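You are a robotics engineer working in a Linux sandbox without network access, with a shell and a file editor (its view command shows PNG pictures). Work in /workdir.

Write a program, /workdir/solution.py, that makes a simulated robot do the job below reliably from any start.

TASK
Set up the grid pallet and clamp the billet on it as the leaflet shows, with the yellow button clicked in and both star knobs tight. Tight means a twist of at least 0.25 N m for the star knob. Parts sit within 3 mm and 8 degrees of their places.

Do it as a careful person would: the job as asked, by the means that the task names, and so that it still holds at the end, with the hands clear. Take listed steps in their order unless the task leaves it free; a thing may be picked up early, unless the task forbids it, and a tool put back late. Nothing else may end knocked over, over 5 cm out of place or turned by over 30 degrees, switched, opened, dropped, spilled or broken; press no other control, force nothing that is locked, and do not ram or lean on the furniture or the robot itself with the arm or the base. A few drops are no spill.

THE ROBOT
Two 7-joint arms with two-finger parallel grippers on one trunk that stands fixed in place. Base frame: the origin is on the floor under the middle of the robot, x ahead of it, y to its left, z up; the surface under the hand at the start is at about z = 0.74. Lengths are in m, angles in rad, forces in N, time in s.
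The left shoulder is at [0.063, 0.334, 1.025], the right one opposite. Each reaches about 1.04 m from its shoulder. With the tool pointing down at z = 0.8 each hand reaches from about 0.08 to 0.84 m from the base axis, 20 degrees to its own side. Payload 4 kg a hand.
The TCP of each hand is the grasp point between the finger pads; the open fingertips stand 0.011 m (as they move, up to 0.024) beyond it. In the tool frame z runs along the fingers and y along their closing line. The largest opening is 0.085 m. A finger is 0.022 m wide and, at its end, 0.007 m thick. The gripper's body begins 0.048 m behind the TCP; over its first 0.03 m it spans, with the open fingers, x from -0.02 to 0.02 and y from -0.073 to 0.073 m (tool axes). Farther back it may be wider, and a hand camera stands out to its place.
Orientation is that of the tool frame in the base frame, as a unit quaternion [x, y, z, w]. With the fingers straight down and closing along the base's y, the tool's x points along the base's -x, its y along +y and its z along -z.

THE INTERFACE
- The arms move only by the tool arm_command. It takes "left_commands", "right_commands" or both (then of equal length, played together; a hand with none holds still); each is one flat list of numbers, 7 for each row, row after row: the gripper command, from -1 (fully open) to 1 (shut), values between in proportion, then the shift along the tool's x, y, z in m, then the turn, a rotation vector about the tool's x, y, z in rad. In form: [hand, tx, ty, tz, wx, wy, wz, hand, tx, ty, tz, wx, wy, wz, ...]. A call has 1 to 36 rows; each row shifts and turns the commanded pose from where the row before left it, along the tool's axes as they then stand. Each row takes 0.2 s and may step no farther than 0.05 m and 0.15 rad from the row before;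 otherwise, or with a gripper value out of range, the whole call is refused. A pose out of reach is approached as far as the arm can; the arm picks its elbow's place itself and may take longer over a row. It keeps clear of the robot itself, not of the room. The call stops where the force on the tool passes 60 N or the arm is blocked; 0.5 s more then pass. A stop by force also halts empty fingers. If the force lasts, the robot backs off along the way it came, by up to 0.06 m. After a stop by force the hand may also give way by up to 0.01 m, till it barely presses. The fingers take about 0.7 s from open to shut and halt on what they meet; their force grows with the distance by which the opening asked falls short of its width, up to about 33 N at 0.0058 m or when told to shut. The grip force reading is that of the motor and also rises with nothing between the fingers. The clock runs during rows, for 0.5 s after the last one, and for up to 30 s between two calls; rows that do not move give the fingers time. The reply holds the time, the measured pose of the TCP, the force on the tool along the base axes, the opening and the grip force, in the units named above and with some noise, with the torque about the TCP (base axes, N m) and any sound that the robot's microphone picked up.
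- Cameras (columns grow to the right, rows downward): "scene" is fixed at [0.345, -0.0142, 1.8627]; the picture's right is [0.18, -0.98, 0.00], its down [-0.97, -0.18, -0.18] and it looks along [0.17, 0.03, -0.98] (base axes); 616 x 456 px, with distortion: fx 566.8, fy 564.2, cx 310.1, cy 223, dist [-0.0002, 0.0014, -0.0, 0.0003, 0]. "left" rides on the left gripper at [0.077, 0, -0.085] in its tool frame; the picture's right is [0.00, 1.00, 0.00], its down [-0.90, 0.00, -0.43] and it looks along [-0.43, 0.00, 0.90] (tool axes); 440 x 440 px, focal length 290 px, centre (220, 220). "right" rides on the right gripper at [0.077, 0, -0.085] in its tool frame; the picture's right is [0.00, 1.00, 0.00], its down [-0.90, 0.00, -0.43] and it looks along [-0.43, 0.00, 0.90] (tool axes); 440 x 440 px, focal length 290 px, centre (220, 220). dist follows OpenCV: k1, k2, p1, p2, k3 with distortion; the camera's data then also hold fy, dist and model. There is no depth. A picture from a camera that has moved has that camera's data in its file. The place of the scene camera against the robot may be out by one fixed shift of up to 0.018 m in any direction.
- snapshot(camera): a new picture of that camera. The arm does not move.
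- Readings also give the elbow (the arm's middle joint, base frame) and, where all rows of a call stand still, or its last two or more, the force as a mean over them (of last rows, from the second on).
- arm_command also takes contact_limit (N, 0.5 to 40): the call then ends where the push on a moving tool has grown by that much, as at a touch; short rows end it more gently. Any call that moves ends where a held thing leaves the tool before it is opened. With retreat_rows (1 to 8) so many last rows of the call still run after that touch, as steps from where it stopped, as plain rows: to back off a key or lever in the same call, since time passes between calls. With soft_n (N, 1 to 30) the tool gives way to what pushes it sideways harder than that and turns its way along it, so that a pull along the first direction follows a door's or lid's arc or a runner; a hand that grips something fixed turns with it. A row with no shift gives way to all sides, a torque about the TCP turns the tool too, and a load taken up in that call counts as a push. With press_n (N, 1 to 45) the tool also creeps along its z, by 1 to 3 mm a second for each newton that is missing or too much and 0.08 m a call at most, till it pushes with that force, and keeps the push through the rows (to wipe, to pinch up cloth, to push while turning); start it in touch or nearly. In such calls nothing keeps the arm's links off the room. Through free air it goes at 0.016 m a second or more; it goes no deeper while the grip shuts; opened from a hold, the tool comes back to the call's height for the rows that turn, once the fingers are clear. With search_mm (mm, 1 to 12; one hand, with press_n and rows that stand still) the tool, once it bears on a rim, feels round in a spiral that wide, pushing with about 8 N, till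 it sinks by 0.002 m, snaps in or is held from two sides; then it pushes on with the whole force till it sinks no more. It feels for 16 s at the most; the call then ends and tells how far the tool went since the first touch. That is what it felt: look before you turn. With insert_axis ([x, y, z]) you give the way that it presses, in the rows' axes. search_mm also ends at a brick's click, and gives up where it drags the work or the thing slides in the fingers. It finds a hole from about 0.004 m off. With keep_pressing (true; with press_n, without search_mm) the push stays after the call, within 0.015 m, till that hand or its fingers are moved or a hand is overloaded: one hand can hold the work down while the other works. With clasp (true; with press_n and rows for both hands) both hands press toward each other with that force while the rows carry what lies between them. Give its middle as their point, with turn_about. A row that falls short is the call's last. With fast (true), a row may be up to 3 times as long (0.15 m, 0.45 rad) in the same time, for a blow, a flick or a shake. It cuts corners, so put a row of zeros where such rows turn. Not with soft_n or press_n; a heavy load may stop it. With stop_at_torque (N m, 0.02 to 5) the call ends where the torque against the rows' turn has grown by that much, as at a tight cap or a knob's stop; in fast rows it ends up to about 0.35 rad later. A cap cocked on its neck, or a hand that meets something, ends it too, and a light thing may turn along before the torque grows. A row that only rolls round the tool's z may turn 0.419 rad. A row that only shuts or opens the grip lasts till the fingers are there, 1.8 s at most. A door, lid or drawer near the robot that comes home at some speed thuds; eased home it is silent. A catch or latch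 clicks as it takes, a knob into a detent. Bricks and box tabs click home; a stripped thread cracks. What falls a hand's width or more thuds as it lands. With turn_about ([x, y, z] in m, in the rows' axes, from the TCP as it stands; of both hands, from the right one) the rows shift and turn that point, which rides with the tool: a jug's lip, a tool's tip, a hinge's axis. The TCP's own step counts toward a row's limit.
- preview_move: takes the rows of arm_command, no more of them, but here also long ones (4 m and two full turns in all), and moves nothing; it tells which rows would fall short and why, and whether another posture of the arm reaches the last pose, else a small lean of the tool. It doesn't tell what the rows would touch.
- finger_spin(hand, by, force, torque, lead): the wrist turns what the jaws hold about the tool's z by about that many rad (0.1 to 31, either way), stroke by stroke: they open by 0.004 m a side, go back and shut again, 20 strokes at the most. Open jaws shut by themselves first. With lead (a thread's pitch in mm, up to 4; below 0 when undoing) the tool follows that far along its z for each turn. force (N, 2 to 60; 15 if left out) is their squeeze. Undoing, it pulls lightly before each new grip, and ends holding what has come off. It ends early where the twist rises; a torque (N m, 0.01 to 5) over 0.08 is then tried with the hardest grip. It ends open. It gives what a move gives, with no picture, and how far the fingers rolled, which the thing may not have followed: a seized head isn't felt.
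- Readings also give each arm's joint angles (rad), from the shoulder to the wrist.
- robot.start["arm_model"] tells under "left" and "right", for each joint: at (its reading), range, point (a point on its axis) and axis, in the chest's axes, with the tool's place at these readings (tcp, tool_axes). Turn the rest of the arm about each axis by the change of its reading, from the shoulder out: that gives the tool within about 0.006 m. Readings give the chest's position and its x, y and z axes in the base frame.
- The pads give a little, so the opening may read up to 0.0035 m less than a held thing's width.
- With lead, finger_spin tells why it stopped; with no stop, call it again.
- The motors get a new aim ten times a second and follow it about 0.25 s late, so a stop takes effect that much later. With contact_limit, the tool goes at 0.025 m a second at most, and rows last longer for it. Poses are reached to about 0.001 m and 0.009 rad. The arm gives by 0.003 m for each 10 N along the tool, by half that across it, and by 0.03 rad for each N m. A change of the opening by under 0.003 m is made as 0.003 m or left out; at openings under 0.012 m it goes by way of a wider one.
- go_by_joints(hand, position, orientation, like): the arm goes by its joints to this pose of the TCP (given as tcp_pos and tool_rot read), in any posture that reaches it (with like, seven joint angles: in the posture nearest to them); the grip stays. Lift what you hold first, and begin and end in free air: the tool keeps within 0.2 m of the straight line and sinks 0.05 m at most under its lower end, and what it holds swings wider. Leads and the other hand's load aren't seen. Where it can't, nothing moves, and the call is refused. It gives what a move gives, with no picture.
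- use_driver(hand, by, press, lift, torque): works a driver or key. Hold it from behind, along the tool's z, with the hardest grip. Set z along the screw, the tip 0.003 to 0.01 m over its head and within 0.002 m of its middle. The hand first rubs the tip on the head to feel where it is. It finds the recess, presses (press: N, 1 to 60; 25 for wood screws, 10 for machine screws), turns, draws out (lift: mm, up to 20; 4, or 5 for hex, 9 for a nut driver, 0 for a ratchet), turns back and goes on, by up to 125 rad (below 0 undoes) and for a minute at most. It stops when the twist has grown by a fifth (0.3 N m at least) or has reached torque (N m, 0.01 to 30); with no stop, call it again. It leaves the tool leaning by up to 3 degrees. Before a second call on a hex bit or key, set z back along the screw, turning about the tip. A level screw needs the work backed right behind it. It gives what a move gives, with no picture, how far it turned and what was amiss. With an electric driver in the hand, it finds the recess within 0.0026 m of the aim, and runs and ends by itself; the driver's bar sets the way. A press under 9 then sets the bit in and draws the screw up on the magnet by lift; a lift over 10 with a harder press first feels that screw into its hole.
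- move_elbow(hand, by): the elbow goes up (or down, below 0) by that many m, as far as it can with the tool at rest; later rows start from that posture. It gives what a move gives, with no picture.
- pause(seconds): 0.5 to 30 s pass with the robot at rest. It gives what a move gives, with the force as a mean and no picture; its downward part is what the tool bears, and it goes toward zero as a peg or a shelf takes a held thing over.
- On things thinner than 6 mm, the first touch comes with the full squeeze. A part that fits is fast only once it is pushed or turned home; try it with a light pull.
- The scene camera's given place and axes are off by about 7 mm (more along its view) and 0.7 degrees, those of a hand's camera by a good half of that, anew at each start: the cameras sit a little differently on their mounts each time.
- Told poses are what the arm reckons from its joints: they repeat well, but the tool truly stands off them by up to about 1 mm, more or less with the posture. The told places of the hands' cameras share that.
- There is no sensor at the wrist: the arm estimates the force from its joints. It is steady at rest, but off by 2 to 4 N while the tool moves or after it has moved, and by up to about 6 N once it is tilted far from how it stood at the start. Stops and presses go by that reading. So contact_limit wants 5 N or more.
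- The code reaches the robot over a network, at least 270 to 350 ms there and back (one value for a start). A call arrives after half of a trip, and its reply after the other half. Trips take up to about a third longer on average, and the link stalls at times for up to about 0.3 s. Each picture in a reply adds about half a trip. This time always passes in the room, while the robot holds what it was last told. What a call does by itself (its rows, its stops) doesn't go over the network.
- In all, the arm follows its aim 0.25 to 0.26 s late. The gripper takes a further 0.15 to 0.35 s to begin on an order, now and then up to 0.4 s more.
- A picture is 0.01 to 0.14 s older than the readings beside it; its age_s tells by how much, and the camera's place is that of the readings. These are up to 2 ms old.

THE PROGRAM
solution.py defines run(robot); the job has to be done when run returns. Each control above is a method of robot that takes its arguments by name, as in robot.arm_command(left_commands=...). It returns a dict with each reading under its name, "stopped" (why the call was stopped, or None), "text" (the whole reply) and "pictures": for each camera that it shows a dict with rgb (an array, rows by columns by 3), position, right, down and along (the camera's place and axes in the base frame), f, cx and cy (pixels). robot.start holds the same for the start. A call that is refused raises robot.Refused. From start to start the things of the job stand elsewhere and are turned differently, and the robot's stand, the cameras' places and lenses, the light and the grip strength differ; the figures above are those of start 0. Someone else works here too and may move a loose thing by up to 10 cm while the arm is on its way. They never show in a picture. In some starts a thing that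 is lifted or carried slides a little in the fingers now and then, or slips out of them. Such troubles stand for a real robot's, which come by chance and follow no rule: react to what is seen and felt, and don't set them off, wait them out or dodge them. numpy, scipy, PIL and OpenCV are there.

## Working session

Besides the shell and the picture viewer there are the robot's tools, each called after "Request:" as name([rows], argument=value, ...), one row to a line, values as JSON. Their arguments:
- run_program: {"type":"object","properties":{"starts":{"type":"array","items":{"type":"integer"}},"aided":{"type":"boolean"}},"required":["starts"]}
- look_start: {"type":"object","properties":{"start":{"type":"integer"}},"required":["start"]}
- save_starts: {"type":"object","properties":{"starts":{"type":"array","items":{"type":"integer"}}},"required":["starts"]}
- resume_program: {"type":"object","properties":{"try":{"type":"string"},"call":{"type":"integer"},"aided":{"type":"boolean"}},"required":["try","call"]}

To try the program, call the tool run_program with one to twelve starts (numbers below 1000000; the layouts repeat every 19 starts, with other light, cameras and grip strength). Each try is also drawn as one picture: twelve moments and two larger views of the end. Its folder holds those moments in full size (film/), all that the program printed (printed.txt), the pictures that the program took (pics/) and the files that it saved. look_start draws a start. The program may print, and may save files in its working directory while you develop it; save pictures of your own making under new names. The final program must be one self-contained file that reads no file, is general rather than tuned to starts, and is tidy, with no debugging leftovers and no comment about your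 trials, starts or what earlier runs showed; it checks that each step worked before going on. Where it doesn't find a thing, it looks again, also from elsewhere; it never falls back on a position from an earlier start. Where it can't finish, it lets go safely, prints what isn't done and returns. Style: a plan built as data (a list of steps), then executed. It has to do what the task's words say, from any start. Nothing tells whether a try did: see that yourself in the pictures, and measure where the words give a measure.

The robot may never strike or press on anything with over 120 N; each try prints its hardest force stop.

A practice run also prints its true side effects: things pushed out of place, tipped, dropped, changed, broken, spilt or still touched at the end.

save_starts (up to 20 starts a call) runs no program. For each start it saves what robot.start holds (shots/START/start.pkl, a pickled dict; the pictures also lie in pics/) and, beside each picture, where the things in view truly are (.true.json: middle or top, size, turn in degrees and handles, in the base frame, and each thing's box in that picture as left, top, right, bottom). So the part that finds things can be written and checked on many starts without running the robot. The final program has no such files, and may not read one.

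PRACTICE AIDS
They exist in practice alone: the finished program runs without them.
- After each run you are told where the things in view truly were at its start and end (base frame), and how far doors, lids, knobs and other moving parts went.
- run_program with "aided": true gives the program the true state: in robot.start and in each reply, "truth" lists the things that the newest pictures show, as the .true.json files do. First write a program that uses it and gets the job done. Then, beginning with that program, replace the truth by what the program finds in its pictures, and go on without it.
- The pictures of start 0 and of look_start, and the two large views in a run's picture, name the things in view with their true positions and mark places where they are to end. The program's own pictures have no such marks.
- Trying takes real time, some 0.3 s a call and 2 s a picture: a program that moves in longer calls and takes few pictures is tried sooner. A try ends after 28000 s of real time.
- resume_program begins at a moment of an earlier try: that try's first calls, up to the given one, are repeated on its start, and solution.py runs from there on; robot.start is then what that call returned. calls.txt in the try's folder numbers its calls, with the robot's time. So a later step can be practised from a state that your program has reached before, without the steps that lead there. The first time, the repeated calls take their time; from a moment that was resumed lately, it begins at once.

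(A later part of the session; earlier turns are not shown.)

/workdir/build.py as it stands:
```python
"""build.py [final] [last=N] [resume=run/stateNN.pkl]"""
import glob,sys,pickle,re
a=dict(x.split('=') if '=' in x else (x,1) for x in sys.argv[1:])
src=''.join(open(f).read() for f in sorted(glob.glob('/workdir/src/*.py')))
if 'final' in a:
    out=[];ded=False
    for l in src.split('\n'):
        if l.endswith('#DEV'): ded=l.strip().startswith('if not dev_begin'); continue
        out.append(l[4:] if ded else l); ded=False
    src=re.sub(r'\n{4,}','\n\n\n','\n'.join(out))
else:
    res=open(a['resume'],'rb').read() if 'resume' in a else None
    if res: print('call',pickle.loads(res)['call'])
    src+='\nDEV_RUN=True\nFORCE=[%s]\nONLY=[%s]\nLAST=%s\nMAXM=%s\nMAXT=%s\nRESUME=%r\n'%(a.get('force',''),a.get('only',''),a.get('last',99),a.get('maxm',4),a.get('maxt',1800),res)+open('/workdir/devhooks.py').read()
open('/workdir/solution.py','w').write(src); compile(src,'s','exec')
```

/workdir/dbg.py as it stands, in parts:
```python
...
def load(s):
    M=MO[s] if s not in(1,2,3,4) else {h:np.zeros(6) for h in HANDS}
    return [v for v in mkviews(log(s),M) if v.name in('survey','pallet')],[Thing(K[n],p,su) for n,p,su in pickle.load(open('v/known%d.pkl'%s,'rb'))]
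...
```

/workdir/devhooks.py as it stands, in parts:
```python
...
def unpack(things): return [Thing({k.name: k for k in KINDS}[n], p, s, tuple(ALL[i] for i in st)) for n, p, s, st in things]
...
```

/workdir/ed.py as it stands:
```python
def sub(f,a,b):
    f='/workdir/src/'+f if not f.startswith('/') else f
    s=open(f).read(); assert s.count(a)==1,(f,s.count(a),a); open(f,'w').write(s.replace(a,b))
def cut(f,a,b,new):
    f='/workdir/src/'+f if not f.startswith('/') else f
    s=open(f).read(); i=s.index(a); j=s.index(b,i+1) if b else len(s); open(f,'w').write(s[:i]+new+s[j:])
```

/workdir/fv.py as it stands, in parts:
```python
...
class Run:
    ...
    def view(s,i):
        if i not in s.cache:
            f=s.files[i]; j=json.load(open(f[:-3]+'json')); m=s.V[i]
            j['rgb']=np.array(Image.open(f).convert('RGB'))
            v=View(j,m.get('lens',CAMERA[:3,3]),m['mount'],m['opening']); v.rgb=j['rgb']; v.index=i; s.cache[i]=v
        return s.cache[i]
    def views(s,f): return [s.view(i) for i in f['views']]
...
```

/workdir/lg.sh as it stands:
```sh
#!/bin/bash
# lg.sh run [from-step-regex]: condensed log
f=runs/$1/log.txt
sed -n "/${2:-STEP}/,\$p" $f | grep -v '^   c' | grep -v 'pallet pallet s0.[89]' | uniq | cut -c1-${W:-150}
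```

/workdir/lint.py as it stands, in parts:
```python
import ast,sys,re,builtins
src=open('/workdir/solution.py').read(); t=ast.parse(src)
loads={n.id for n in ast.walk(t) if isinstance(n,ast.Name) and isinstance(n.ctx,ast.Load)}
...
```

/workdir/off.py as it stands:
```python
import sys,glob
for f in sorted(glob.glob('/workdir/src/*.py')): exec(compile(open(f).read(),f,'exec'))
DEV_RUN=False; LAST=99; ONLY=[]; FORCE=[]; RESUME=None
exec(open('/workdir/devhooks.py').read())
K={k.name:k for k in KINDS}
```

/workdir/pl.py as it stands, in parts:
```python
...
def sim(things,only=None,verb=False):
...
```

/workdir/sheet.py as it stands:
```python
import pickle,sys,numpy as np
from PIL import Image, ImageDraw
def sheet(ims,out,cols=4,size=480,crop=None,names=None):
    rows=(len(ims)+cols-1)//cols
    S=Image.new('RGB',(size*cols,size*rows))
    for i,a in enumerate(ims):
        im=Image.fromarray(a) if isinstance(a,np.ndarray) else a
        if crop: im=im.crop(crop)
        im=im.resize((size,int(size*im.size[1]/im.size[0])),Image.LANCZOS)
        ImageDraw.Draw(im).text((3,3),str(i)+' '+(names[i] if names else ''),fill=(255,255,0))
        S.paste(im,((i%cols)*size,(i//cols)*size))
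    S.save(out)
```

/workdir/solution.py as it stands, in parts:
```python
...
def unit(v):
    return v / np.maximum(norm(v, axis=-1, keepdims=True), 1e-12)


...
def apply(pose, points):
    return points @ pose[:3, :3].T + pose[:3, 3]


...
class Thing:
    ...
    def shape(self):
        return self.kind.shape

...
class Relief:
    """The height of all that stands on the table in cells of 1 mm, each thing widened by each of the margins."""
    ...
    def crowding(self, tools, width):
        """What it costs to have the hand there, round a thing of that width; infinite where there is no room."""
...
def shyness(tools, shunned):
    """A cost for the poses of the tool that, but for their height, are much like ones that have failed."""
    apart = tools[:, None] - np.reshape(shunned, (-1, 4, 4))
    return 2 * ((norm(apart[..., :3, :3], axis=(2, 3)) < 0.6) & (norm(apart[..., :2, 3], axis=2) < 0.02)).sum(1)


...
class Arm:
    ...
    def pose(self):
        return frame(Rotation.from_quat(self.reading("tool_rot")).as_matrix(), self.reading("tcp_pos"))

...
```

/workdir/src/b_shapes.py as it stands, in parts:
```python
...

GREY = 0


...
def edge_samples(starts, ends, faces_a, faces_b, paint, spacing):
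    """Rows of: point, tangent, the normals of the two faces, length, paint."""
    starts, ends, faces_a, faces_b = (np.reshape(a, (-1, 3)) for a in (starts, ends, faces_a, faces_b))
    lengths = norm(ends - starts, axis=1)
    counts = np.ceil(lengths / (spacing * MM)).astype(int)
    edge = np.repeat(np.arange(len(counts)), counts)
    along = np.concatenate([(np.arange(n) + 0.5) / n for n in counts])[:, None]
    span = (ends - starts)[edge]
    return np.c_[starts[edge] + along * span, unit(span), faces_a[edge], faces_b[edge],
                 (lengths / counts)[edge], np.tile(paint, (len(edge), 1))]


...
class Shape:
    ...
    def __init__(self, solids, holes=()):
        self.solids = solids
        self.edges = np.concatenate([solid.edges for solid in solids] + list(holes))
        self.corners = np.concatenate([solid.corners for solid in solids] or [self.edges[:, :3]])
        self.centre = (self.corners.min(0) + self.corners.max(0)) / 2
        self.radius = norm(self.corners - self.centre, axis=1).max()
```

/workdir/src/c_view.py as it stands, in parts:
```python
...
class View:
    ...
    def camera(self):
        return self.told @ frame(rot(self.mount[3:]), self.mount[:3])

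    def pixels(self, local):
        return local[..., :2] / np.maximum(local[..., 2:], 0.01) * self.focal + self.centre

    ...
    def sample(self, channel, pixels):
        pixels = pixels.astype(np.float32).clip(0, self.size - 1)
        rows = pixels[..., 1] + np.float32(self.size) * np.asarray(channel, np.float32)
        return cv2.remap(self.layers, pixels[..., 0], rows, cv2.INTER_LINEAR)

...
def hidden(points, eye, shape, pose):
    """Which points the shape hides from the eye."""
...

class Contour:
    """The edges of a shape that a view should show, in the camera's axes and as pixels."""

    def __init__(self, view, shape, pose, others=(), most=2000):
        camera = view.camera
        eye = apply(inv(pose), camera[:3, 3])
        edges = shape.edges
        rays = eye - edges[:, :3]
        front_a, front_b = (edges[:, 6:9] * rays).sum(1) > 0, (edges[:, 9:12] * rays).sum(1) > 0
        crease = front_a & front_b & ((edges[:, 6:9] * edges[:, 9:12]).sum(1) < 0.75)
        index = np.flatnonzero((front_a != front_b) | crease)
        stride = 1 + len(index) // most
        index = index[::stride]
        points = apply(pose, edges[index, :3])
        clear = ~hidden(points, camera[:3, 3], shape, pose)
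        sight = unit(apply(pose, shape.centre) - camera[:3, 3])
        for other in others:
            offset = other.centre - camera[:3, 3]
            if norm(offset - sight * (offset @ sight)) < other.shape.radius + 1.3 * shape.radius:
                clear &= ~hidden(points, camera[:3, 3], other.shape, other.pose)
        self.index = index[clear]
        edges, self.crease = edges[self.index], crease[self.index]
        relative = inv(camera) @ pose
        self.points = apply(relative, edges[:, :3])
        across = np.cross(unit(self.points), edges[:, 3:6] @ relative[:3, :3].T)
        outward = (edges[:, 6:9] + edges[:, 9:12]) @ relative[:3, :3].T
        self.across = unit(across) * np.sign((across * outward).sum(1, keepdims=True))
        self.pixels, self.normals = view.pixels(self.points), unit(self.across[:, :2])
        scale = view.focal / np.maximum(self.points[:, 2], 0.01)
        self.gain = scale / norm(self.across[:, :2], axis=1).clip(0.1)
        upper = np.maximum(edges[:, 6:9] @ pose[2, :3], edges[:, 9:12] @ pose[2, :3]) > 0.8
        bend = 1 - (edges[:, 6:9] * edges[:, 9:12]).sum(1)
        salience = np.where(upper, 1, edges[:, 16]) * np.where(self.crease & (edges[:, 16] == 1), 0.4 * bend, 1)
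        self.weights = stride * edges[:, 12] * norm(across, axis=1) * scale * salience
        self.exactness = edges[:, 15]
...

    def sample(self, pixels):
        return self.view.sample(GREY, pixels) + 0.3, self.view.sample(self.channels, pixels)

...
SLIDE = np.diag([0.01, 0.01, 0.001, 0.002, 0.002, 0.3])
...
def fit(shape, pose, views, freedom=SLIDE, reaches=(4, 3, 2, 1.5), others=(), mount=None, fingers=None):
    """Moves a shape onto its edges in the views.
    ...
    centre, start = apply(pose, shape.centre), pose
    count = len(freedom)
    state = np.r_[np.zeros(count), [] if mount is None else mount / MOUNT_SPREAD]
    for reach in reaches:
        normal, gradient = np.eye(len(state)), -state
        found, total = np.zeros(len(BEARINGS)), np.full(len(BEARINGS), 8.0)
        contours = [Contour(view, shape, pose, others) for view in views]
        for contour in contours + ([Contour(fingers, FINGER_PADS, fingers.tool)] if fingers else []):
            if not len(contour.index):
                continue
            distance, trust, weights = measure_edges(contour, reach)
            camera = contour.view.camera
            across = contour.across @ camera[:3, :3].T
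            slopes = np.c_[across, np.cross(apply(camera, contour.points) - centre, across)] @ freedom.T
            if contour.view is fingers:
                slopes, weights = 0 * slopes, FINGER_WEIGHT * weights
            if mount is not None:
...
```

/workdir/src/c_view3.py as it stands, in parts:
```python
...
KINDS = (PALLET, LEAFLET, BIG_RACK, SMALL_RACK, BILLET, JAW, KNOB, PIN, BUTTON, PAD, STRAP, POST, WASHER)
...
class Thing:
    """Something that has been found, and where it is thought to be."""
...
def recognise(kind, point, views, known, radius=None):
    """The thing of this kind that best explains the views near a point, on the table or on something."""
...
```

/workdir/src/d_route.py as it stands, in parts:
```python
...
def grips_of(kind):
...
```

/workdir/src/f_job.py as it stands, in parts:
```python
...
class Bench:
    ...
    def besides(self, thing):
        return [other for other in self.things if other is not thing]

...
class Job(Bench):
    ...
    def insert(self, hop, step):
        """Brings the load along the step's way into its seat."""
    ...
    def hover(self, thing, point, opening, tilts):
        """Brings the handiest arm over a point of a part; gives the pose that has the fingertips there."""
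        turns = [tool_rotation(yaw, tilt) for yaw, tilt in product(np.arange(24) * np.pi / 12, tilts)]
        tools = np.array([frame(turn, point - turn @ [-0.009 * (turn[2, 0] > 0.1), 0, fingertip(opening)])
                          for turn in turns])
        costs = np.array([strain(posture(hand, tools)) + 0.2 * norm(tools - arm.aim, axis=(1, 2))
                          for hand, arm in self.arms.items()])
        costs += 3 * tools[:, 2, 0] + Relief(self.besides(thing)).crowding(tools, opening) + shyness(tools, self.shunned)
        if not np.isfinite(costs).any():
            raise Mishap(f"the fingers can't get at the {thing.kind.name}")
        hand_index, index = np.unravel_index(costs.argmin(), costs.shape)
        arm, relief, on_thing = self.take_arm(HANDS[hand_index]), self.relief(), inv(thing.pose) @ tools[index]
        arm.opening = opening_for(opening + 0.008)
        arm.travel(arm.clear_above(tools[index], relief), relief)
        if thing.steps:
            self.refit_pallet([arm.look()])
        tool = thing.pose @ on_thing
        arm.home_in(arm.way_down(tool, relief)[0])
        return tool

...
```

```bash
cd /workdir; cat > /tmp/tidy2.py <<'E'
import sys,re,glob; sys.path.insert(0,'/workdir')
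from ed import *
sub('f_job.py','''        costs += 3 * tools[:, 2, 0] + Relief(self.besides(thing)).crowding(tools, opening) + shyness(tools, self.shunned)
''','''        costs += 3 * tools[:, 2, 0] + shyness(tools, self.shunned)
        costs += Relief(self.besides(thing)).crowding(tools, opening)
''')
sub('b_shapes.py','''GREY = 0
''','''GREY = 0        # the first of a picture's channels; the depths of blue, green, red and yellow follow

# The columns of an edge sample: its place and direction, the normals of its two faces, its length and its paint.
POINT, TANGENT, FACE_A, FACE_B = (slice(first, first + 3) for first in (0, 3, 6, 9))
LENGTH, CHANNEL, SIGN, EXACTNESS, SIDES = range(12, 17)
''')
sub('b_shapes.py','''"""Rows of: point, tangent, the normals of the two faces, length, paint."""''','''"""Samples along straight edges, one row for each."""''')
for f in glob.glob('/workdir/src/*.py'):
    s=open(f).read()
    for a,b in {':3':'POINT','3:6':'TANGENT','6:9':'FACE_A','9:12':'FACE_B','12':'LENGTH','13':'CHANNEL','14':'SIGN','15':'EXACTNESS','16':'SIDES'}.items():
        s=s.replace('edges[:, %s]'%a,'edges[:, %s]'%b).replace('edges[index, %s]'%a,'edges[index, %s]'%b)
    open(f,'w').write(s)
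cut('c_view.py','    def __init__(self, view, shape, pose, others=(), most=2000):','    def sample(self, pixels):\n        return self.view.sample(GREY','''    def __init__(self, view, shape, pose, others=(), most=2000):
        self.view = view
        edges, crease, stride = visible_edges(shape, pose, view.camera[:3, 3], others, most)
        relative = inv(view.camera) @ pose
        self.points = apply(relative, edges[:, POINT])
        across = np.cross(unit(self.points), edges[:, TANGENT] @ relative[:3, :3].T)
        outward = (edges[:, FACE_A] + edges[:, FACE_B]) @ relative[:3, :3].T
        self.across = unit(across) * np.sign((across * outward).sum(1, keepdims=True))
        self.pixels, self.normals = view.pixels(self.points), unit(self.across[:, :2])
        scale = view.focal / np.maximum(self.points[:, 2], 0.01)
        self.gain = scale / norm(self.across[:, :2], axis=1).clip(0.1)      # pixels for each m across an edge

        upper = np.maximum(edges[:, FACE_A] @ pose[2, :3], edges[:, FACE_B] @ pose[2, :3]) > 0.8
        bend = 1 - (edges[:, FACE_A] * edges[:, FACE_B]).sum(1)
        salience = np.where(upper, 1, edges[:, SIDES]) * np.where(crease & (edges[:, SIDES] == 1), 0.4 * bend, 1)
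        self.weights = stride * edges[:, LENGTH] * norm(across, axis=1) * scale * salience
        self.exactness = edges[:, EXACTNESS]
        self.channels = np.where(crease, GREY, edges[:, CHANNEL])[:, None]
        self.signs = np.where(crease, 0, edges[:, SIGN])[:, None]

    def __len__(self):
        return len(self.points)

''')
sub('c_view.py','''class Contour:
''','''def visible_edges(shape, pose, eye, others, most):
    """The samples of a shape's outline and creases that the eye sees, which are creases, and how thinned they are."""
    edges = shape.edges
    rays = apply(inv(pose), eye) - edges[:, POINT]
    front_a, front_b = ((edges[:, face] * rays).sum(1) > 0 for face in (FACE_A, FACE_B))
    crease = front_a & front_b & ((edges[:, FACE_A] * edges[:, FACE_B]).sum(1) < 0.75)
    index = np.flatnonzero((front_a != front_b) | crease)
    stride = 1 + len(index) // most
    index = index[::stride]
    points = apply(pose, edges[index, POINT])
    clear = ~hidden(points, eye, shape, pose)
    sight = unit(apply(pose, shape.centre) - eye)
    for other in others:
        offset = other.centre - eye
        if norm(offset - sight * (offset @ sight)) < other.shape.radius + 1.3 * shape.radius:
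            clear &= ~hidden(points, eye, other.shape, other.pose)
    return edges[index[clear]], crease[index[clear]], stride


class Contour:
''')
s=open('/workdir/src/c_view.py').read().replace('if not len(contour.index):','if not contour:'); open('/workdir/src/c_view.py','w').write(s)
s=open('/workdir/src/c_view2.py').read().replace('if not len(contour.index):','if not contour:'); open('/workdir/src/c_view2.py','w').write(s)
E
python3 /tmp/tidy2.py && python3 build.py final && awk 'length>120 {print FILENAME": "FNR": "length}' solution.py; python3 lint.py; grep -n "contour.index\|\.crease\|like_pose(\|spins_of\|alike(" *.py | grep -v "^solution\|^t[0-9]" | cut -c1-150; cat fv.py | head -30
```

```text
unused top {'run'}
unused member Paint sides
unused member Job click
unused member Job tighten
unused member Job inspect
stored only set()
"""fv.py run fit fit ... -> v/a.png"""
from off import *
import json
from PIL import Image, ImageDraw
from sheet import sheet
class Run:
    def __init__(s,name):
        s.dir=glob.glob('/workdir/runs/*%s*'%name if '_' not in name else '/workdir/runs/'+name)[0]
        s.V,s.F=pickle.load(open(s.dir+'/fits.pkl','rb')); s.cache={}
        s.files=[f for f in sorted(glob.glob(s.dir+'/pics/*.png'),key=lambda f:int(os.path.basename(f).split('_')[0])) if not os.path.basename(f).startswith('000')][-len(s.V):]
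    def view(s,i):
        if i not in s.cache:
            f=s.files[i]; j=json.load(open(f[:-3]+'json')); m=s.V[i]
            j['rgb']=np.array(Image.open(f).convert('RGB'))
            v=View(j,m.get('lens',CAMERA[:3,3]),m['mount'],m['opening']); v.rgb=j['rgb']; v.index=i; s.cache[i]=v
        return s.cache[i]
    def views(s,f): return [s.view(i) for i in f['views']]
def overlay(v,shape,poses,others=(),size=300,label='',half=None):
    pose=poses[-1]
    c=v.pixels(apply(inv(v.camera),apply(pose,shape.centre))); half=half or int(shape.radius*1.4*v.focal/np.linalg.norm(v.camera[:3,3]-pose[:3,3]))+8
    if half>200: half=220; c=np.array([220,220])
    o=np.round(c-half).astype(int); k=size/(2*half)
    im=Image.fromarray((255*(v.rgb/255.)**0.8).astype(np.uint8)).crop((*o,*(o+2*half))).resize((size,size),Image.BICUBIC); d=ImageDraw.Draw(im)
    for pose,col in zip(poses[::-1],[(255,0,255),(0,255,255)]):
        C=Contour(v,shape,pose,others)
        for p,n in zip((C.pixels-o+.5)*k-.5,C.normals):
            t=np.array([n[1],-n[0]])*(2 if col[0] else 0.4); d.line([*(p-t),*(p+t)],fill=col)
    d.text((3,15),label,fill=(255,255,255)); return im
def recal(R):
    """finger-based mounts for an old run"""
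```

```bash
cd /workdir; export OMP_NUM_THREADS=1 OPENBLAS_NUM_THREADS=1; sed -i "s#glob.glob('/workdir/src/\*.py')#glob.glob(__import__('os').environ.get('SRC','/workdir/src')+'/*.py')#" off.py; cat > reg.py <<'E'
from fv import *
from pl import sim
R=Run('023_start13')
for n,f in list(enumerate(R.F))[::9]:
    k=K[f['kind']]; th=[Thing(K[t[0]],t[1]) for t in f['things']]
    c=apply(f['prior'],k.shape.centre); me=min([t for t in th if t.kind is k],key=lambda t:norm(t.centre-c)); o=[t for t in th if t is not me]
    m=fit(k.shape,f['prior'],R.views(f),SLIDE,others=o); r=recognise(k,c,R.views(f),o,0.008)
    print(n,k.name,round(m.support,4),m.pose[:3,3].round(5),round(r.support,4))
print([ (k.name,len(grips_of(k).costs),round(grips_of(k).costs.sum(),3)) for k in KINDS[4:]])
for s in ('023_start13','023_start17'):
    print(s,*[x.split('(')[0] for x in sim(unpack(pickle.load(open('runs/%s/state00.pkl'%s,'rb'))['things']),verb=True)])
E
(SRC=/workdir/src_old4 python3 reg.py > /tmp/r_old.txt 2>&1 &  python3 reg.py > /tmp/r_new.txt 2>&1; wait); diff /tmp/r_old.txt /tmp/r_new.txt && echo same; wc -l /tmp/r_new.txt; tail -3 /tmp/r_new.txt | cut -c1-250
```

```text
same
63 /tmp/r_new.txt
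HOP c0 star knob B3 right last cost 3.3 from [ 0.401 -0.19   0.75 ] [-69.  10.   0.] to [ 0.653 -0.147  0.831] [14. 10. -0.] w35
HOP c0 star knob F3 left last cost 3.3 from [ 0.418 -0.307  0.752] [-70.  10.  -0.] to [ 0.687 -0.031  0.832] [-46.  10.   0.] w35
023_start17 padC2:6r20/20 padE2:5l10/10 buttonG5:9l-40/50d jawC1:10r-2/-46r34/0
```

```bash
cd /workdir; python3 build.py maxm=7 maxt=5400; df -h /workdir | tail -1
```

```text
/dev/vda        252G  3.6G   78G   5% /
```

Request:
run_program(starts=[39,41,24,25,26,27,30,34])

```text
start 39: the program ran to its end; ended at 1658 s after 589 calls; force stops 0; side effects: none; picture: runs/024_start39/film.png
truly, at the start (base frame, m): grid pallet middle [0.501, -0.069, 0.788], turned -90.0 degrees; rest pad middle [0.443, 0.26, 0.751], turned -37.0 degrees; rest pad middle [0.653, 0.031, 0.751], turned -68.0 degrees; rest pad middle [0.316, 0.142, 0.76], turned -56.0 degrees; rest pad middle [0.649, -0.075, 0.751], turned 167.0 degrees; stop pin middle [0.413, -0.247, 0.76], turned -63.0 degrees; stop pin middle [0.522, -0.26, 0.76], turned -161.0 degrees; stop pin middle [0.671, -0.383, 0.76], turned 1.0 degrees; heel post middle [0.356, 0.145, 0.764], turned -54.0 degrees; heel post middle [0.411, 0.175, 0.764], turned -59.0 degrees; aluminium billet middle [0.339, 0.032, 0.752], turned -99.0 degrees; side jaw middle [0.454, -0.407, 0.755], turned 92.0 degrees; strap clamp middle [0.65, 0.322, 0.747], turned -42.0 degrees; thick washer middle [0.309, 0.146, 0.744], turned -161.0 degrees; strap clamp middle [0.458, 0.107, 0.747], turned 179.0 degrees; thick washer middle [0.364, 0.204, 0.744], turned 46.0 degrees
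truly, at the end (base frame, m): grid pallet middle [0.501, -0.069, 0.788], turned -90.0 degrees; stop pin middle [0.472, -0.007, 0.775], turned 13.0 degrees; stop pin middle [0.533, -0.038, 0.775], turned -103.0 degrees; stop pin middle [0.532, -0.098, 0.775], turned 122.0 degrees; heel post middle [0.502, -0.158, 0.778], turned -151.0 degrees; aluminium billet middle [0.495, -0.066, 0.789], turned -89.0 degrees; side jaw middle [0.448, -0.069, 0.773], turned -90.0 degrees; strap clamp middle [0.502, -0.132, 0.808], turned -90.0 degrees; strap clamp middle [0.502, -0.005, 0.808], turned 90.0 degrees; star knob middle [0.502, -0.128, 0.835], turned -90.0 degrees; star knob middle [0.502, -0.009, 0.835], turned -55.0 degrees; data button middle [0.562, -0.159, 0.767], turned 61.0 degrees; jaw holder middle [0.38, -0.38, 0.751], turned -90.0 degrees; pin holder middle [0.57, -0.35, 0.751], turned -90.0 degrees
mount the heel post on A3: the heel post slipped out of the fingers
mount the heel post on G3: the heel post lies otherwise than it seemed
mount the heel post on G3: the heel post slipped out of the fingers
mount the washer on B3: the washer lies otherwise than it seemed

start 41: the program ran to its end; ended at 1031 s after 321 calls; force stops 0; side effects: none; picture: runs/024_start41/film.png
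truly, at the start (base frame, m): grid pallet middle [0.5, -0.064, 0.788], turned 151.0 degrees; rest pad middle [0.76, 0.147, 0.754], turned 64.0 degrees; rest pad middle [0.336, 0.371, 0.751], turned 63.0 degrees; rest pad middle [0.251, 0.306, 0.751], turned 55.0 degrees; rest pad middle [0.346, 0.324, 0.751], turned -164.0 degrees; stop pin middle [0.626, -0.403, 0.76], turned -38.0 degrees; stop pin middle [0.511, -0.234, 0.76], turned 75.0 degrees; stop pin middle [0.355, -0.292, 0.76], turned 18.0 degrees; heel post middle [0.357, 0.221, 0.764], turned -94.0 degrees; heel post middle [0.381, 0.137, 0.764], turned -112.0 degrees; aluminium billet middle [0.29, -0.035, 0.752], turned 116.0 degrees; side jaw middle [0.361, -0.527, 0.755], turned -164.0 degrees; strap clamp middle [0.754, 0.212, 0.747], turned -5.0 degrees; thick washer middle [0.605, 0.172, 0.744], turned -73.0 degrees; strap clamp middle [0.595, 0.338, 0.747], turned 65.0 degrees; thick washer middle [0.378, 0.382, 0.744], turned 172.0 degrees
truly, at the end (base frame, m): grid pallet middle [0.5, -0.064, 0.788], turned 151.0 degrees; rest pad middle [0.761, 0.113, 0.754], turned 64.0 degrees; rest pad middle [0.54, -0.054, 0.766], turned -45.0 degrees; rest pad middle [0.526, -0.08, 0.766], turned 26.0 degrees; rest pad middle [0.472, -0.051, 0.766], turned 66.0 degrees; stop pin middle [0.626, -0.403, 0.76], turned -38.0 degrees; stop pin middle [0.511, -0.234, 0.76], turned 75.0 degrees; stop pin middle [0.355, -0.292, 0.76], turned 18.0 degrees; heel post middle [0.357, 0.221, 0.764], turned -94.0 degrees; heel post middle [0.381, 0.137, 0.764], turned -112.0 degrees; aluminium billet middle [0.29, -0.035, 0.752], turned 116.0 degrees; side jaw middle [0.361, -0.527, 0.755], turned -164.0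 degrees; strap clamp middle [0.754, 0.212, 0.747], turned -5.0 degrees; thick washer middle [0.605, 0.172, 0.744], turned -73.0 degrees; strap clamp middle [0.595, 0.338, 0.747], turned 65.0 degrees; thick washer middle [0.378, 0.382, 0.744], turned 172.0 degrees
not done: mount the rest pad on E2
not done: mount the stop pin on B2
not done: mount the stop pin on C4
not done: mount the stop pin on E4
not done: mount the heel post on A3
not done: mount the heel post on G3
not done: mount the button on G5
not done: click the button on G5
not done: inspect the pallet on the table
not done: mount the billet on the pads
not done: mount the side jaw on C1 and E1
not done: inspect the billet on the pads
not done: mount the strap clamp on B3
not done: mount the strap clamp on F3
not done: mount the washer on B3
not done: mount the washer on F3
not done: mount the star knob on B3
not done: mount the star knob on F3
not done: tighten the star knob on B3
not done: tighten the star knob on F3

start 24: the program ran to its end; ended at 1659 s after 595 calls; force stops 0; side effects: none; picture: runs/024_start24/film.png
truly, at the start (base frame, m): grid pallet middle [0.463, -0.078, 0.788], turned 95.0 degrees; rest pad middle [0.605, 0.048, 0.751], turned 153.0 degrees; rest pad middle [0.241, 0.107, 0.751], turned 83.0 degrees; rest pad middle [0.367, 0.219, 0.751], turned 6.0 degrees; rest pad middle [0.357, 0.164, 0.751], turned 164.0 degrees; stop pin middle [0.266, -0.266, 0.76], turned -122.0 degrees; stop pin middle [0.279, -0.307, 0.76], turned 171.0 degrees; stop pin middle [0.359, -0.524, 0.76], turned -34.0 degrees; heel post middle [0.37, 0.317, 0.764], turned 35.0 degrees; heel post middle [0.631, 0.092, 0.749], turned -171.0 degrees; aluminium billet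 middle [0.298, -0.035, 0.752], turned -1.0 degrees; side jaw middle [0.323, -0.403, 0.759], turned -98.0 degrees; strap clamp middle [0.395, 0.1, 0.747], turned -136.0 degrees; thick washer middle [0.268, 0.149, 0.744], turned 123.0 degrees; strap clamp middle [0.641, 0.143, 0.747], turned 10.0 degrees; thick washer middle [0.32, 0.049, 0.744], turned 45.0 degrees
truly, at the end (base frame, m): grid pallet middle [0.463, -0.078, 0.788], turned 95.0 degrees; stop pin middle [0.434, -0.111, 0.775], turned 22.0 degrees; stop pin middle [0.428, -0.051, 0.775], turned -7.0 degrees; stop pin middle [0.496, -0.136, 0.775], turned -51.0 degrees; heel post middle [0.469, -0.168, 0.778], turned 51.0 degrees; heel post middle [0.453, 0.011, 0.777], turned -146.0 degrees; aluminium billet middle [0.468, -0.079, 0.789], turned -85.0 degrees; side jaw middle [0.515, -0.073, 0.773], turned 95.0 degrees; strap clamp middle [0.466, -0.141, 0.808], turned -85.0 degrees; strap clamp middle [0.455, -0.014, 0.808], turned 95.0 degrees; star knob middle [0.456, -0.018, 0.835], turned 67.0 degrees; star knob middle [0.467, -0.138, 0.835], turned -73.0 degrees; data button middle [0.394, 0.006, 0.767], turned 106.0 degrees; pin holder middle [0.52, -0.4, 0.751], turned -90.0 degrees; jaw holder middle [0.379, -0.371, 0.751], turned -66.0 degrees
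mount the rest pad on E3: the rest pad isn't where it was
mount the side jaw on C1 and E1: the fingers met something beside the side jaw
mount the side jaw on C1 and E1: the fingers met something beside the side jaw
mount the side jaw on C1 and E1: the fingers met something beside the side jaw
mount the side jaw on C1 and E1: the left hand didn't get there: it fell short
mount the side jaw on C1 and E1: the left hand didn't get there: it fell short

start 25: the program ran to its end; ended at 1738 s after 603 calls; force stops 0; side effects: none; picture: runs/024_start25/film.png
truly, at the start (base frame, m): grid pallet middle [0.482, -0.086, 0.788], turned -96.0 degrees; rest pad middle [0.549, 0.334, 0.751], turned 69.0 degrees; rest pad middle [0.358, 0.232, 0.751], turned 13.0 degrees; rest pad middle [0.436, 0.269, 0.751], turned -59.0 degrees; rest pad middle [0.544, 0.067, 0.751], turned 14.0 degrees; stop pin middle [0.627, -0.199, 0.76], turned -150.0 degrees; stop pin middle [0.533, -0.482, 0.76], turned 145.0 degrees; stop pin middle [0.609, -0.455, 0.76], turned -50.0 degrees; heel post middle [0.585, 0.126, 0.764], turned -19.0 degrees; heel post middle [0.595, 0.262, 0.764], turned 144.0 degrees; aluminium billet middle [0.302, -0.046, 0.752], turned 38.0 degrees; side jaw middle [0.378, -0.469, 0.755], turned -63.0 degrees; strap clamp middle [0.428, 0.189, 0.747], turned -97.0 degrees; thick washer middle [0.466, 0.355, 0.744], turned -94.0 degrees; strap clamp middle [0.331, 0.184, 0.747], turned 5.0 degrees; thick washer middle [0.693, 0.126, 0.744], turned -158.0 degrees
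truly, at the end (base frame, m): grid pallet middle [0.482, -0.086, 0.788], turned -96.0 degrees; stop pin middle [0.51, -0.119, 0.775], turned 169.0 degrees; stop pin middle [0.517, -0.06, 0.775], turned -161.0 degrees; stop pin middle [0.461, -0.022, 0.775], turned 4.0 degrees; heel post middle [0.473, -0.176, 0.777], turned -127.0 degrees; heel post middle [0.494, 0.003, 0.777], turned 175.0 degrees; aluminium billet middle [0.477, -0.084, 0.789], turned 83.0 degrees; side jaw middle [0.43, -0.08, 0.773], turned -97.0 degrees; strap clamp middle [0.49, -0.023, 0.808], turned 84.0 degrees; strap clamp middle [0.477, -0.149, 0.808], turned -98.0 degrees; star knob middle [0.49, -0.026, 0.835], turned -2.0 degrees; star knob middle [0.477, -0.146, 0.835], turned 161.0 degrees; data button middle [0.533, -0.182, 0.767], turned 76.0 degrees; jaw holder middle [0.33, -0.38, 0.751], turned -90.0 degrees; pin holder middle [0.52, -0.35, 0.751], turned -90.0 degrees
mount the rest pad on E2: the rest pad isn't where it was
mount the rest pad on E2: the rest pad lies otherwise than it seemed
mount the billet on the pads: the billet slipped out of the fingers
mount the billet on the pads: the billet isn't where it was

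start 26: the program ran to its end; ended at 1334 s after 471 calls; force stops 0; side effects: none; picture: runs/024_start26/film.png
truly, at the start (base frame, m): grid pallet middle [0.584, -0.011, 0.788], turned -92.0 degrees; rest pad middle [0.712, 0.306, 0.751], turned 136.0 degrees; rest pad middle [0.715, 0.405, 0.751], turned 55.0 degrees; rest pad middle [0.403, 0.412, 0.751], turned 77.0 degrees; rest pad middle [0.489, 0.266, 0.751], turned -96.0 degrees; stop pin middle [0.584, -0.378, 0.76], turned 175.0 degrees; stop pin middle [0.707, -0.085, 0.76], turned -106.0 degrees; stop pin middle [0.659, -0.153, 0.76], turned -2.0 degrees; heel post middle [0.444, 0.44, 0.764], turned -171.0 degrees; heel post middle [0.528, 0.281, 0.764], turned -52.0 degrees; aluminium billet middle [0.435, 0.18, 0.752], turned 116.0 degrees; side jaw middle [0.406, -0.033, 0.755], turned -87.0 degrees; strap clamp middle [0.74, 0.128, 0.747], turned 128.0 degrees; thick washer middle [0.612, 0.402, 0.744], turned 137.0 degrees; strap clamp middle [0.544, 0.475, 0.747], turned 123.0 degrees; thick washer middle [0.408, 0.291, 0.744], turned 43.0 degrees
truly, at the end (base frame, m): grid pallet middle [0.584, -0.011, 0.788], turned -92.0 degrees; stop pin middle [0.616, 0.018, 0.775], turned 112.0 degrees; stop pin middle [0.614, -0.042, 0.775], turned -95.0 degrees; stop pin middle [0.557, 0.051, 0.775], turned -31.0 degrees; heel post middle [0.589, 0.08, 0.777], turned -55.0 degrees; heel post middle [0.582, -0.101, 0.777], turned -128.0 degrees; aluminium billet middle [0.578, -0.009, 0.789], turned 88.0 degrees; side jaw middle [0.532, -0.009, 0.773], turned -92.0 degrees; strap clamp middle [0.584, -0.074, 0.808], turned -93.0 degrees; thick washer middle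 [0.588, 0.05, 0.819], turned -15.0 degrees; strap clamp middle [0.588, 0.053, 0.808], turned 88.0 degrees; thick washer middle [0.584, -0.07, 0.819], turned 142.0 degrees; star knob middle [0.587, 0.049, 0.835], turned -62.0 degrees; star knob middle [0.583, -0.071, 0.835], turned -66.0 degrees; data button middle [0.642, -0.103, 0.767], turned -108.0 degrees; control desk middle [0.46, -0.82, 0.779], turned -96.0 degrees

start 27: the program ran to its end; ended at 1498 s after 520 calls; force stops 0; side effects: none; picture: runs/024_start27/film.png
truly, at the start (base frame, m): grid pallet middle [0.576, 0.021, 0.788], turned -93.0 degrees; rest pad middle [0.338, 0.091, 0.751], turned -17.0 degrees; rest pad middle [0.352, 0.329, 0.751], turned -130.0 degrees; rest pad middle [0.692, 0.339, 0.751], turned 28.0 degrees; rest pad middle [0.534, 0.436, 0.751], turned -168.0 degrees; stop pin middle [0.339, -0.2, 0.76], turned 151.0 degrees; stop pin middle [0.39, -0.206, 0.76], turned 174.0 degrees; heel post middle [0.654, 0.422, 0.764], turned 48.0 degrees; heel post middle [0.524, 0.212, 0.764], turned 63.0 degrees; aluminium billet middle [0.406, 0.214, 0.752], turned 12.0 degrees; side jaw middle [0.411, -0.073, 0.755], turned -13.0 degrees; strap clamp middle [0.48, 0.328, 0.747], turned -46.0 degrees; thick washer middle [0.398, 0.143, 0.744], turned -160.0 degrees; strap clamp middle [0.46, 0.466, 0.747], turned 22.0 degrees; thick washer middle [0.838, 0.264, 0.744], turned 105.0 degrees; star knob middle [0.715, 0.087, 0.751], turned -20.0 degrees
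truly, at the end (base frame, m): grid pallet middle [0.576, 0.021, 0.788], turned -92.0 degrees; stop pin middle [0.609, 0.05, 0.775], turned -61.0 degrees; stop pin middle [0.55, 0.083, 0.775], turned -72.0 degrees; stop pin middle [0.606, -0.01, 0.775], turned 174.0 degrees; heel post middle [0.582, 0.112, 0.777], turned 134.0 degrees; heel post middle [0.574, -0.068, 0.777], turned -37.0 degrees; aluminium billet middle [0.569, 0.023, 0.789], turned 87.0 degrees; side jaw middle [0.524, 0.024, 0.773], turned -92.0 degrees; strap clamp middle [0.575, -0.042, 0.808], turned -93.0 degrees; strap clamp middle [0.581, 0.086, 0.808], turned 87.0 degrees; star knob middle [0.575, -0.039, 0.835], turned -124.0 degrees; star knob middle [0.58, 0.081, 0.835], turned 62.0 degrees; data button middle [0.634, -0.071, 0.767], turned 143.0 degrees; control desk middle [0.46, -0.82, 0.779], turned -96.0 degrees; jaw holder middle [0.43, -0.28, 0.751], turned -90.0 degrees; pin holder middle [0.62, 0.29, 0.751], turned -90.0 degrees

start 30: the program ran to its end; ended at 1440 s after 492 calls; force stops 0; side effects: none; picture: runs/024_start30/film.png
truly, at the start (base frame, m): grid pallet middle [0.528, 0.02, 0.788], turned -90.0 degrees; rest pad middle [0.672, 0.122, 0.751], turned 116.0 degrees; rest pad middle [0.488, 0.198, 0.751], turned 117.0 degrees; rest pad middle [0.354, 0.46, 0.751], turned -52.0 degrees; rest pad middle [0.695, 0.353, 0.748], turned 106.0 degrees; stop pin middle [0.64, 0.076, 0.76], turned -116.0 degrees; stop pin middle [0.486, -0.152, 0.76], turned 70.0 degrees; stop pin middle [0.427, -0.203, 0.76], turned 159.0 degrees; heel post middle [0.467, 0.441, 0.764], turned 59.0 degrees; heel post middle [0.424, 0.235, 0.749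], turned 164.0 degrees; aluminium billet middle [0.353, 0.088, 0.752], turned -22.0 degrees; side jaw middle [0.322, -0.062, 0.755], turned -88.0 degrees; strap clamp middle [0.431, 0.29, 0.747], turned 135.0 degrees; thick washer middle [0.499, 0.372, 0.744], turned 64.0 degrees; strap clamp middle [0.39, 0.199, 0.747], turned -25.0 degrees; thick washer middle [0.465, 0.21, 0.744], turned 163.0 degrees
truly, at the end (base frame, m): grid pallet middle [0.528, 0.02, 0.788], turned -90.0 degrees; stop pin middle [0.56, -0.01, 0.775], turned -93.0 degrees; stop pin middle [0.5, 0.08, 0.775], turned -167.0 degrees; stop pin middle [0.56, 0.05, 0.775], turned -130.0 degrees; heel post middle [0.53, 0.11, 0.777], turned 27.0 degrees; heel post middle [0.53, -0.07, 0.777], turned 16.0 degrees; aluminium billet middle [0.522, 0.021, 0.789], turned -90.0 degrees; side jaw middle [0.476, 0.02, 0.773], turned -90.0 degrees; strap clamp middle [0.53, -0.043, 0.808], turned -91.0 degrees; thick washer middle [0.53, 0.08, 0.819], turned 94.0 degrees; strap clamp middle [0.53, 0.085, 0.808], turned 90.0 degrees; thick washer middle [0.529, -0.04, 0.819], turned -177.0 degrees; star knob middle [0.53, 0.08, 0.835], turned -119.0 degrees; star knob middle [0.53, -0.04, 0.835], turned 1.0 degrees; data button middle [0.59, -0.07, 0.768], turned 158.0 degrees; control desk middle [0.41, -0.82, 0.779], turned -96.0 degrees

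start 34: the program ran to its end; ended at 1683 s after 603 calls; force stops 0; side effects: none; picture: runs/024_start34/film.png
truly, at the start (base frame, m): grid pallet middle [0.648, -0.155, 0.788], turned -84.0 degrees; rest pad middle [0.506, 0.027, 0.751], turned -120.0 degrees; rest pad middle [0.684, 0.079, 0.763], turned 22.0 degrees; rest pad middle [0.671, 0.285, 0.751], turned -98.0 degrees; rest pad middle [0.548, 0.009, 0.751], turned -106.0 degrees; stop pin middle [0.401, -0.172, 0.76], turned 60.0 degrees; stop pin middle [0.459, -0.207, 0.76], turned -4.0 degrees; stop pin middle [0.774, -0.274, 0.76], turned -131.0 degrees; heel post middle [0.438, 0.272, 0.764], turned 157.0 degrees; heel post middle [0.67, 0.234, 0.764], turned 62.0 degrees; aluminium billet middle [0.47, -0.083, 0.752], turned 93.0 degrees; side jaw middle [0.736, -0.545, 0.755], turned -139.0 degrees; strap clamp middle [0.447, 0.082, 0.747], turned 62.0 degrees; thick washer middle [0.771, 0.089, 0.744], turned -77.0 degrees; strap clamp middle [0.479, 0.201, 0.747], turned 32.0 degrees; thick washer middle [0.823, 0.13, 0.744], turned -128.0 degrees
truly, at the end (base frame, m): grid pallet middle [0.648, -0.155, 0.788], turned -84.0 degrees; stop pin middle [0.677, -0.121, 0.775], turned 55.0 degrees; stop pin middle [0.614, -0.098, 0.775], turned 15.0 degrees; stop pin middle [0.683, -0.181, 0.775], turned -76.0 degrees; heel post middle [0.64, -0.065, 0.777], turned 46.0 degrees; aluminium billet middle [0.643, -0.156, 0.789], turned -83.0 degrees; side jaw middle [0.597, -0.161, 0.773], turned -83.0 degrees; strap clamp middle [0.656, -0.219, 0.808], turned -84.0 degrees; strap clamp middle [0.644, -0.09, 0.808], turned 96.0 degrees; thick washer middle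 [0.656, -0.215, 0.819], turned -162.0 degrees; star knob middle [0.643, -0.095, 0.835], turned -174.0 degrees; star knob middle [0.656, -0.214, 0.835], turned 127.0 degrees; data button middle [0.719, -0.238, 0.767], turned -58.0 degrees; jaw holder middle [0.48, -0.43, 0.751], turned -90.0 degrees; pin holder middle [0.67, -0.4, 0.751], turned -90.0 degrees
mount the button on G5: the button slipped out of the fingers
mount the button on G5: the left hand didn't get there: it fell short
mount the strap clamp on B3: the strap clamp slipped out of the fingers
mount the strap clamp on F3: the strap clamp slipped out of the fingers
```

```bash
cd /workdir; W=190 ./lg.sh 024_start41 'STEP 3' | head -120; sed -n 1,32p runs/024_start41/log.txt | grep -v '^   c' | cut -c1-150; grep -v '^   c' runs/024_start41/log.txt | sed -n 1,36p | cut -c1-150
```

```text
STEP 3 mount the rest pad on E2 call 98 real 400
NO WAY 5s
 fit#21 sight rest pad s0.66 d [-0.4  1.4  2.9] r [-0.1 -0.   0.2]
search rest pad [0.761 0.148 0.755] lacking 0 [33, 34, 35]
   rest pad [0.762 0.111 0.752] tilt 180 yaw -180 s0.55
NO WAY 5s
 fit#22 sight rest pad s0.53 d [-0.2  2.   0.7] r [-0.  -0.   0.4]
search rest pad [0.761 0.113 0.752] lacking 0 [39, 40, 41]
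   rest pad [0.761 0.112 0.752] tilt 180 yaw 180 s0.54
NO WAY 5s
 fit#23 sight rest pad s0.53 d [ 0.3  0.1 -0.3] r [-0.  -0.  -0.2]
search rest pad [0.762 0.112 0.751] lacking 0 [45, 46, 47]
   rest pad [0.762 0.112 0.752] tilt 180 yaw -180 s0.54
NO WAY 6s
 fit#24 sight rest pad s0.55 d [-0.1  0.3  0.2] r [-0.1 -0.  -1.4]
search rest pad [0.761 0.113 0.752] lacking 0 [51, 52, 53]
   rest pad [0.762 0.112 0.752] tilt 180 yaw 179 s0.56
NO WAY 5s
 fit#25 sight rest pad s0.58 d [0.2 0.6 0.3] r [-0.   0.   1.2]
search rest pad [0.762 0.113 0.752] lacking 0 [57, 58, 59]
   rest pad [0.762 0.112 0.752] tilt 180 yaw 180 s0.59
NO WAY 5s
 fit#26 sight rest pad s0.55 d [-0.   0.6  0.5] r [-0.  -0.   0.7]
search rest pad [0.762 0.113 0.752] lacking 0 [63, 64, 65]
   rest pad [0.762 0.112 0.752] tilt 180 yaw 179 s0.57
NO WAY 6s
 fit#27 sight rest pad s0.61 d [0.1 0.6 0.4] r [-0.   0.   0.5]
search rest pad [0.762 0.113 0.752] lacking 0 [69, 70, 71]
   rest pad [0.762 0.112 0.752] tilt 180 yaw -180 s0.56
NO WAY 4s
 fit#28 sight rest pad s0.60 d [0.1 0.6 0.3] r [-0.   0.   0.2]
search rest pad [0.762 0.113 0.752] lacking 0 [75, 76, 77]
   rest pad [0.762 0.112 0.752] tilt 180 yaw 179 s0.59
NO WAY 4s
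 fit#29 sight rest pad s0.59 d [0.2 0.5 0. ] r [-0.  -0.   0.6]
search rest pad [0.762 0.113 0.752] lacking 0 [81, 82, 83]
   rest pad [0.761 0.112 0.752] tilt 180 yaw -180 s0.56
NO WAY 5s
 fit#30 sight rest pad s0.57 d [0.1 0.4 0.2] r [-0.   0.   0.4]
search rest pad [0.762 0.113 0.752] lacking 0 [87, 88, 89]
   rest pad [0.762 0.112 0.752] tilt 180 yaw 179 s0.58
NO WAY 7s
 fit#31 sight rest pad s0.57 d [0.1 0.8 0.4] r [ 0.  -0.   1.2]
search rest pad [0.762 0.113 0.752] lacking 0 [93, 94, 95]
   rest pad [0.762 0.112 0.752] tilt 180 yaw 180 s0.55
NO WAY 5s
 fit#32 sight rest pad s0.57 d [-0.1  0.5  0.3] r [-0.  -0.  -0.3]
 fit#34 placed e33 rest pad s0.68 d [ 0.5 -0.1  0.9] r [ 0.  -0.   0.1]
 fit#35 placed e36 rest pad s0.70 d [-0.7 -0.1  0.6] r [-0.  -0.  -0.3]
 fit#36 placed e35 rest pad s0.69 d [0.6 0.1 0.7] r [-0.  -0.   0.1]
END real 1330
fingers left [-0.489  0.28  -5.891  1.086 -2.383  0.323]
calibrated left [-0.823  0.332 -5.918  1.491 -0.399 -1.454] [499.134 -64.551 764.709]
fingers right [ 0.955  1.196  3.996 -0.815 -4.685 -5.186]
calibrated right [ 1.204  1.317  3.999  1.858 -7.356 -5.442] [498.265 -66.205 764.157]
   pallet [ 0.499 -0.065  0.787] tilt 0 yaw 151 s0.70
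   leaflet [ 0.752 -0.054  0.882] tilt 0 yaw -4 s0.86
   big rack [ 0.519 -0.351  0.75 ] tilt 0 yaw 90 s0.95
   big rack [0.52  0.191 0.75 ] tilt 0 yaw 90 s0.93
   small rack [ 0.369 -0.414  0.75 ] tilt 0 yaw 115 s0.92
   billet [ 0.289 -0.036  0.751] tilt 0 yaw 116 s0.85
   side jaw [ 0.36  -0.528  0.753] tilt 78 yaw -164 s0.79
   star knob [ 0.31  -0.199  0.751] tilt 0 yaw 23 s0.87
   star knob [ 0.288 -0.271  0.751] tilt 0 yaw 17 s0.79
   stop pin [ 0.625 -0.404  0.76 ] tilt 0 yaw 0 s0.87
   stop pin [ 0.51  -0.235  0.759] tilt 0 yaw 4 s0.84
   stop pin [ 0.355 -0.292  0.76 ] tilt 0 yaw 1 s0.76
   button [ 0.373 -0.23   0.75 ] tilt 90 yaw -146 s0.70
   rest pad [0.251 0.307 0.751] tilt 0 yaw 1 s0.77
   rest pad [0.346 0.325 0.751] tilt 0 yaw 1 s0.77
   rest pad [0.336 0.372 0.751] tilt 0 yaw -0 s0.64
   rest pad [0.761 0.147 0.752] tilt 180 yaw -180 s0.54
   strap clamp [0.595 0.339 0.746] tilt 0 yaw -115 s0.85
   strap clamp [0.754 0.213 0.746] tilt 0 yaw 175 s0.83
   heel post [0.38  0.137 0.762] tilt 0 yaw 2 s0.83
   heel post [0.356 0.222 0.763] tilt 0 yaw 0 s0.76
   washer [0.605 0.172 0.743] tilt 0 yaw 0 s0.85
   washer [0.377 0.382 0.744] tilt 0 yaw -0 s0.76
STEP 0 mount the rest pad on C3 call 38 real 238
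HOP c38 rest pad C3 right last cost 4.3 from [0.251 0.307 0.751] [-179.    0.   -0.] to [ 0.525 -0.081  0.764] [151.   0.  -0.] w19
 fit#0 sight rest pad s0.73 d [ 0.2 -0.8 -0.3] r [ 0.  -0.  -0.5]
 fit#1 held rest pad s0.61 d [-0.2 -0.  -0.1] r [-0.  0.  0.]
 fit#2 pallet pallet s0.91 d [1.  0.2 0.1] r [-0.   0.3 -0. ]
 fit#3 held rest pad s0.73 d [ 0.1 -0.   0. ] r [-0.   0.2 -0. ]
 fit#4 pallet pallet s0.90 d [ 0.3 -0.2 -0.2] r [-0.  0. -0.]
seated at [-0.119  0.493  0.847]
seated at [-0.119  0.493  0.847]
```

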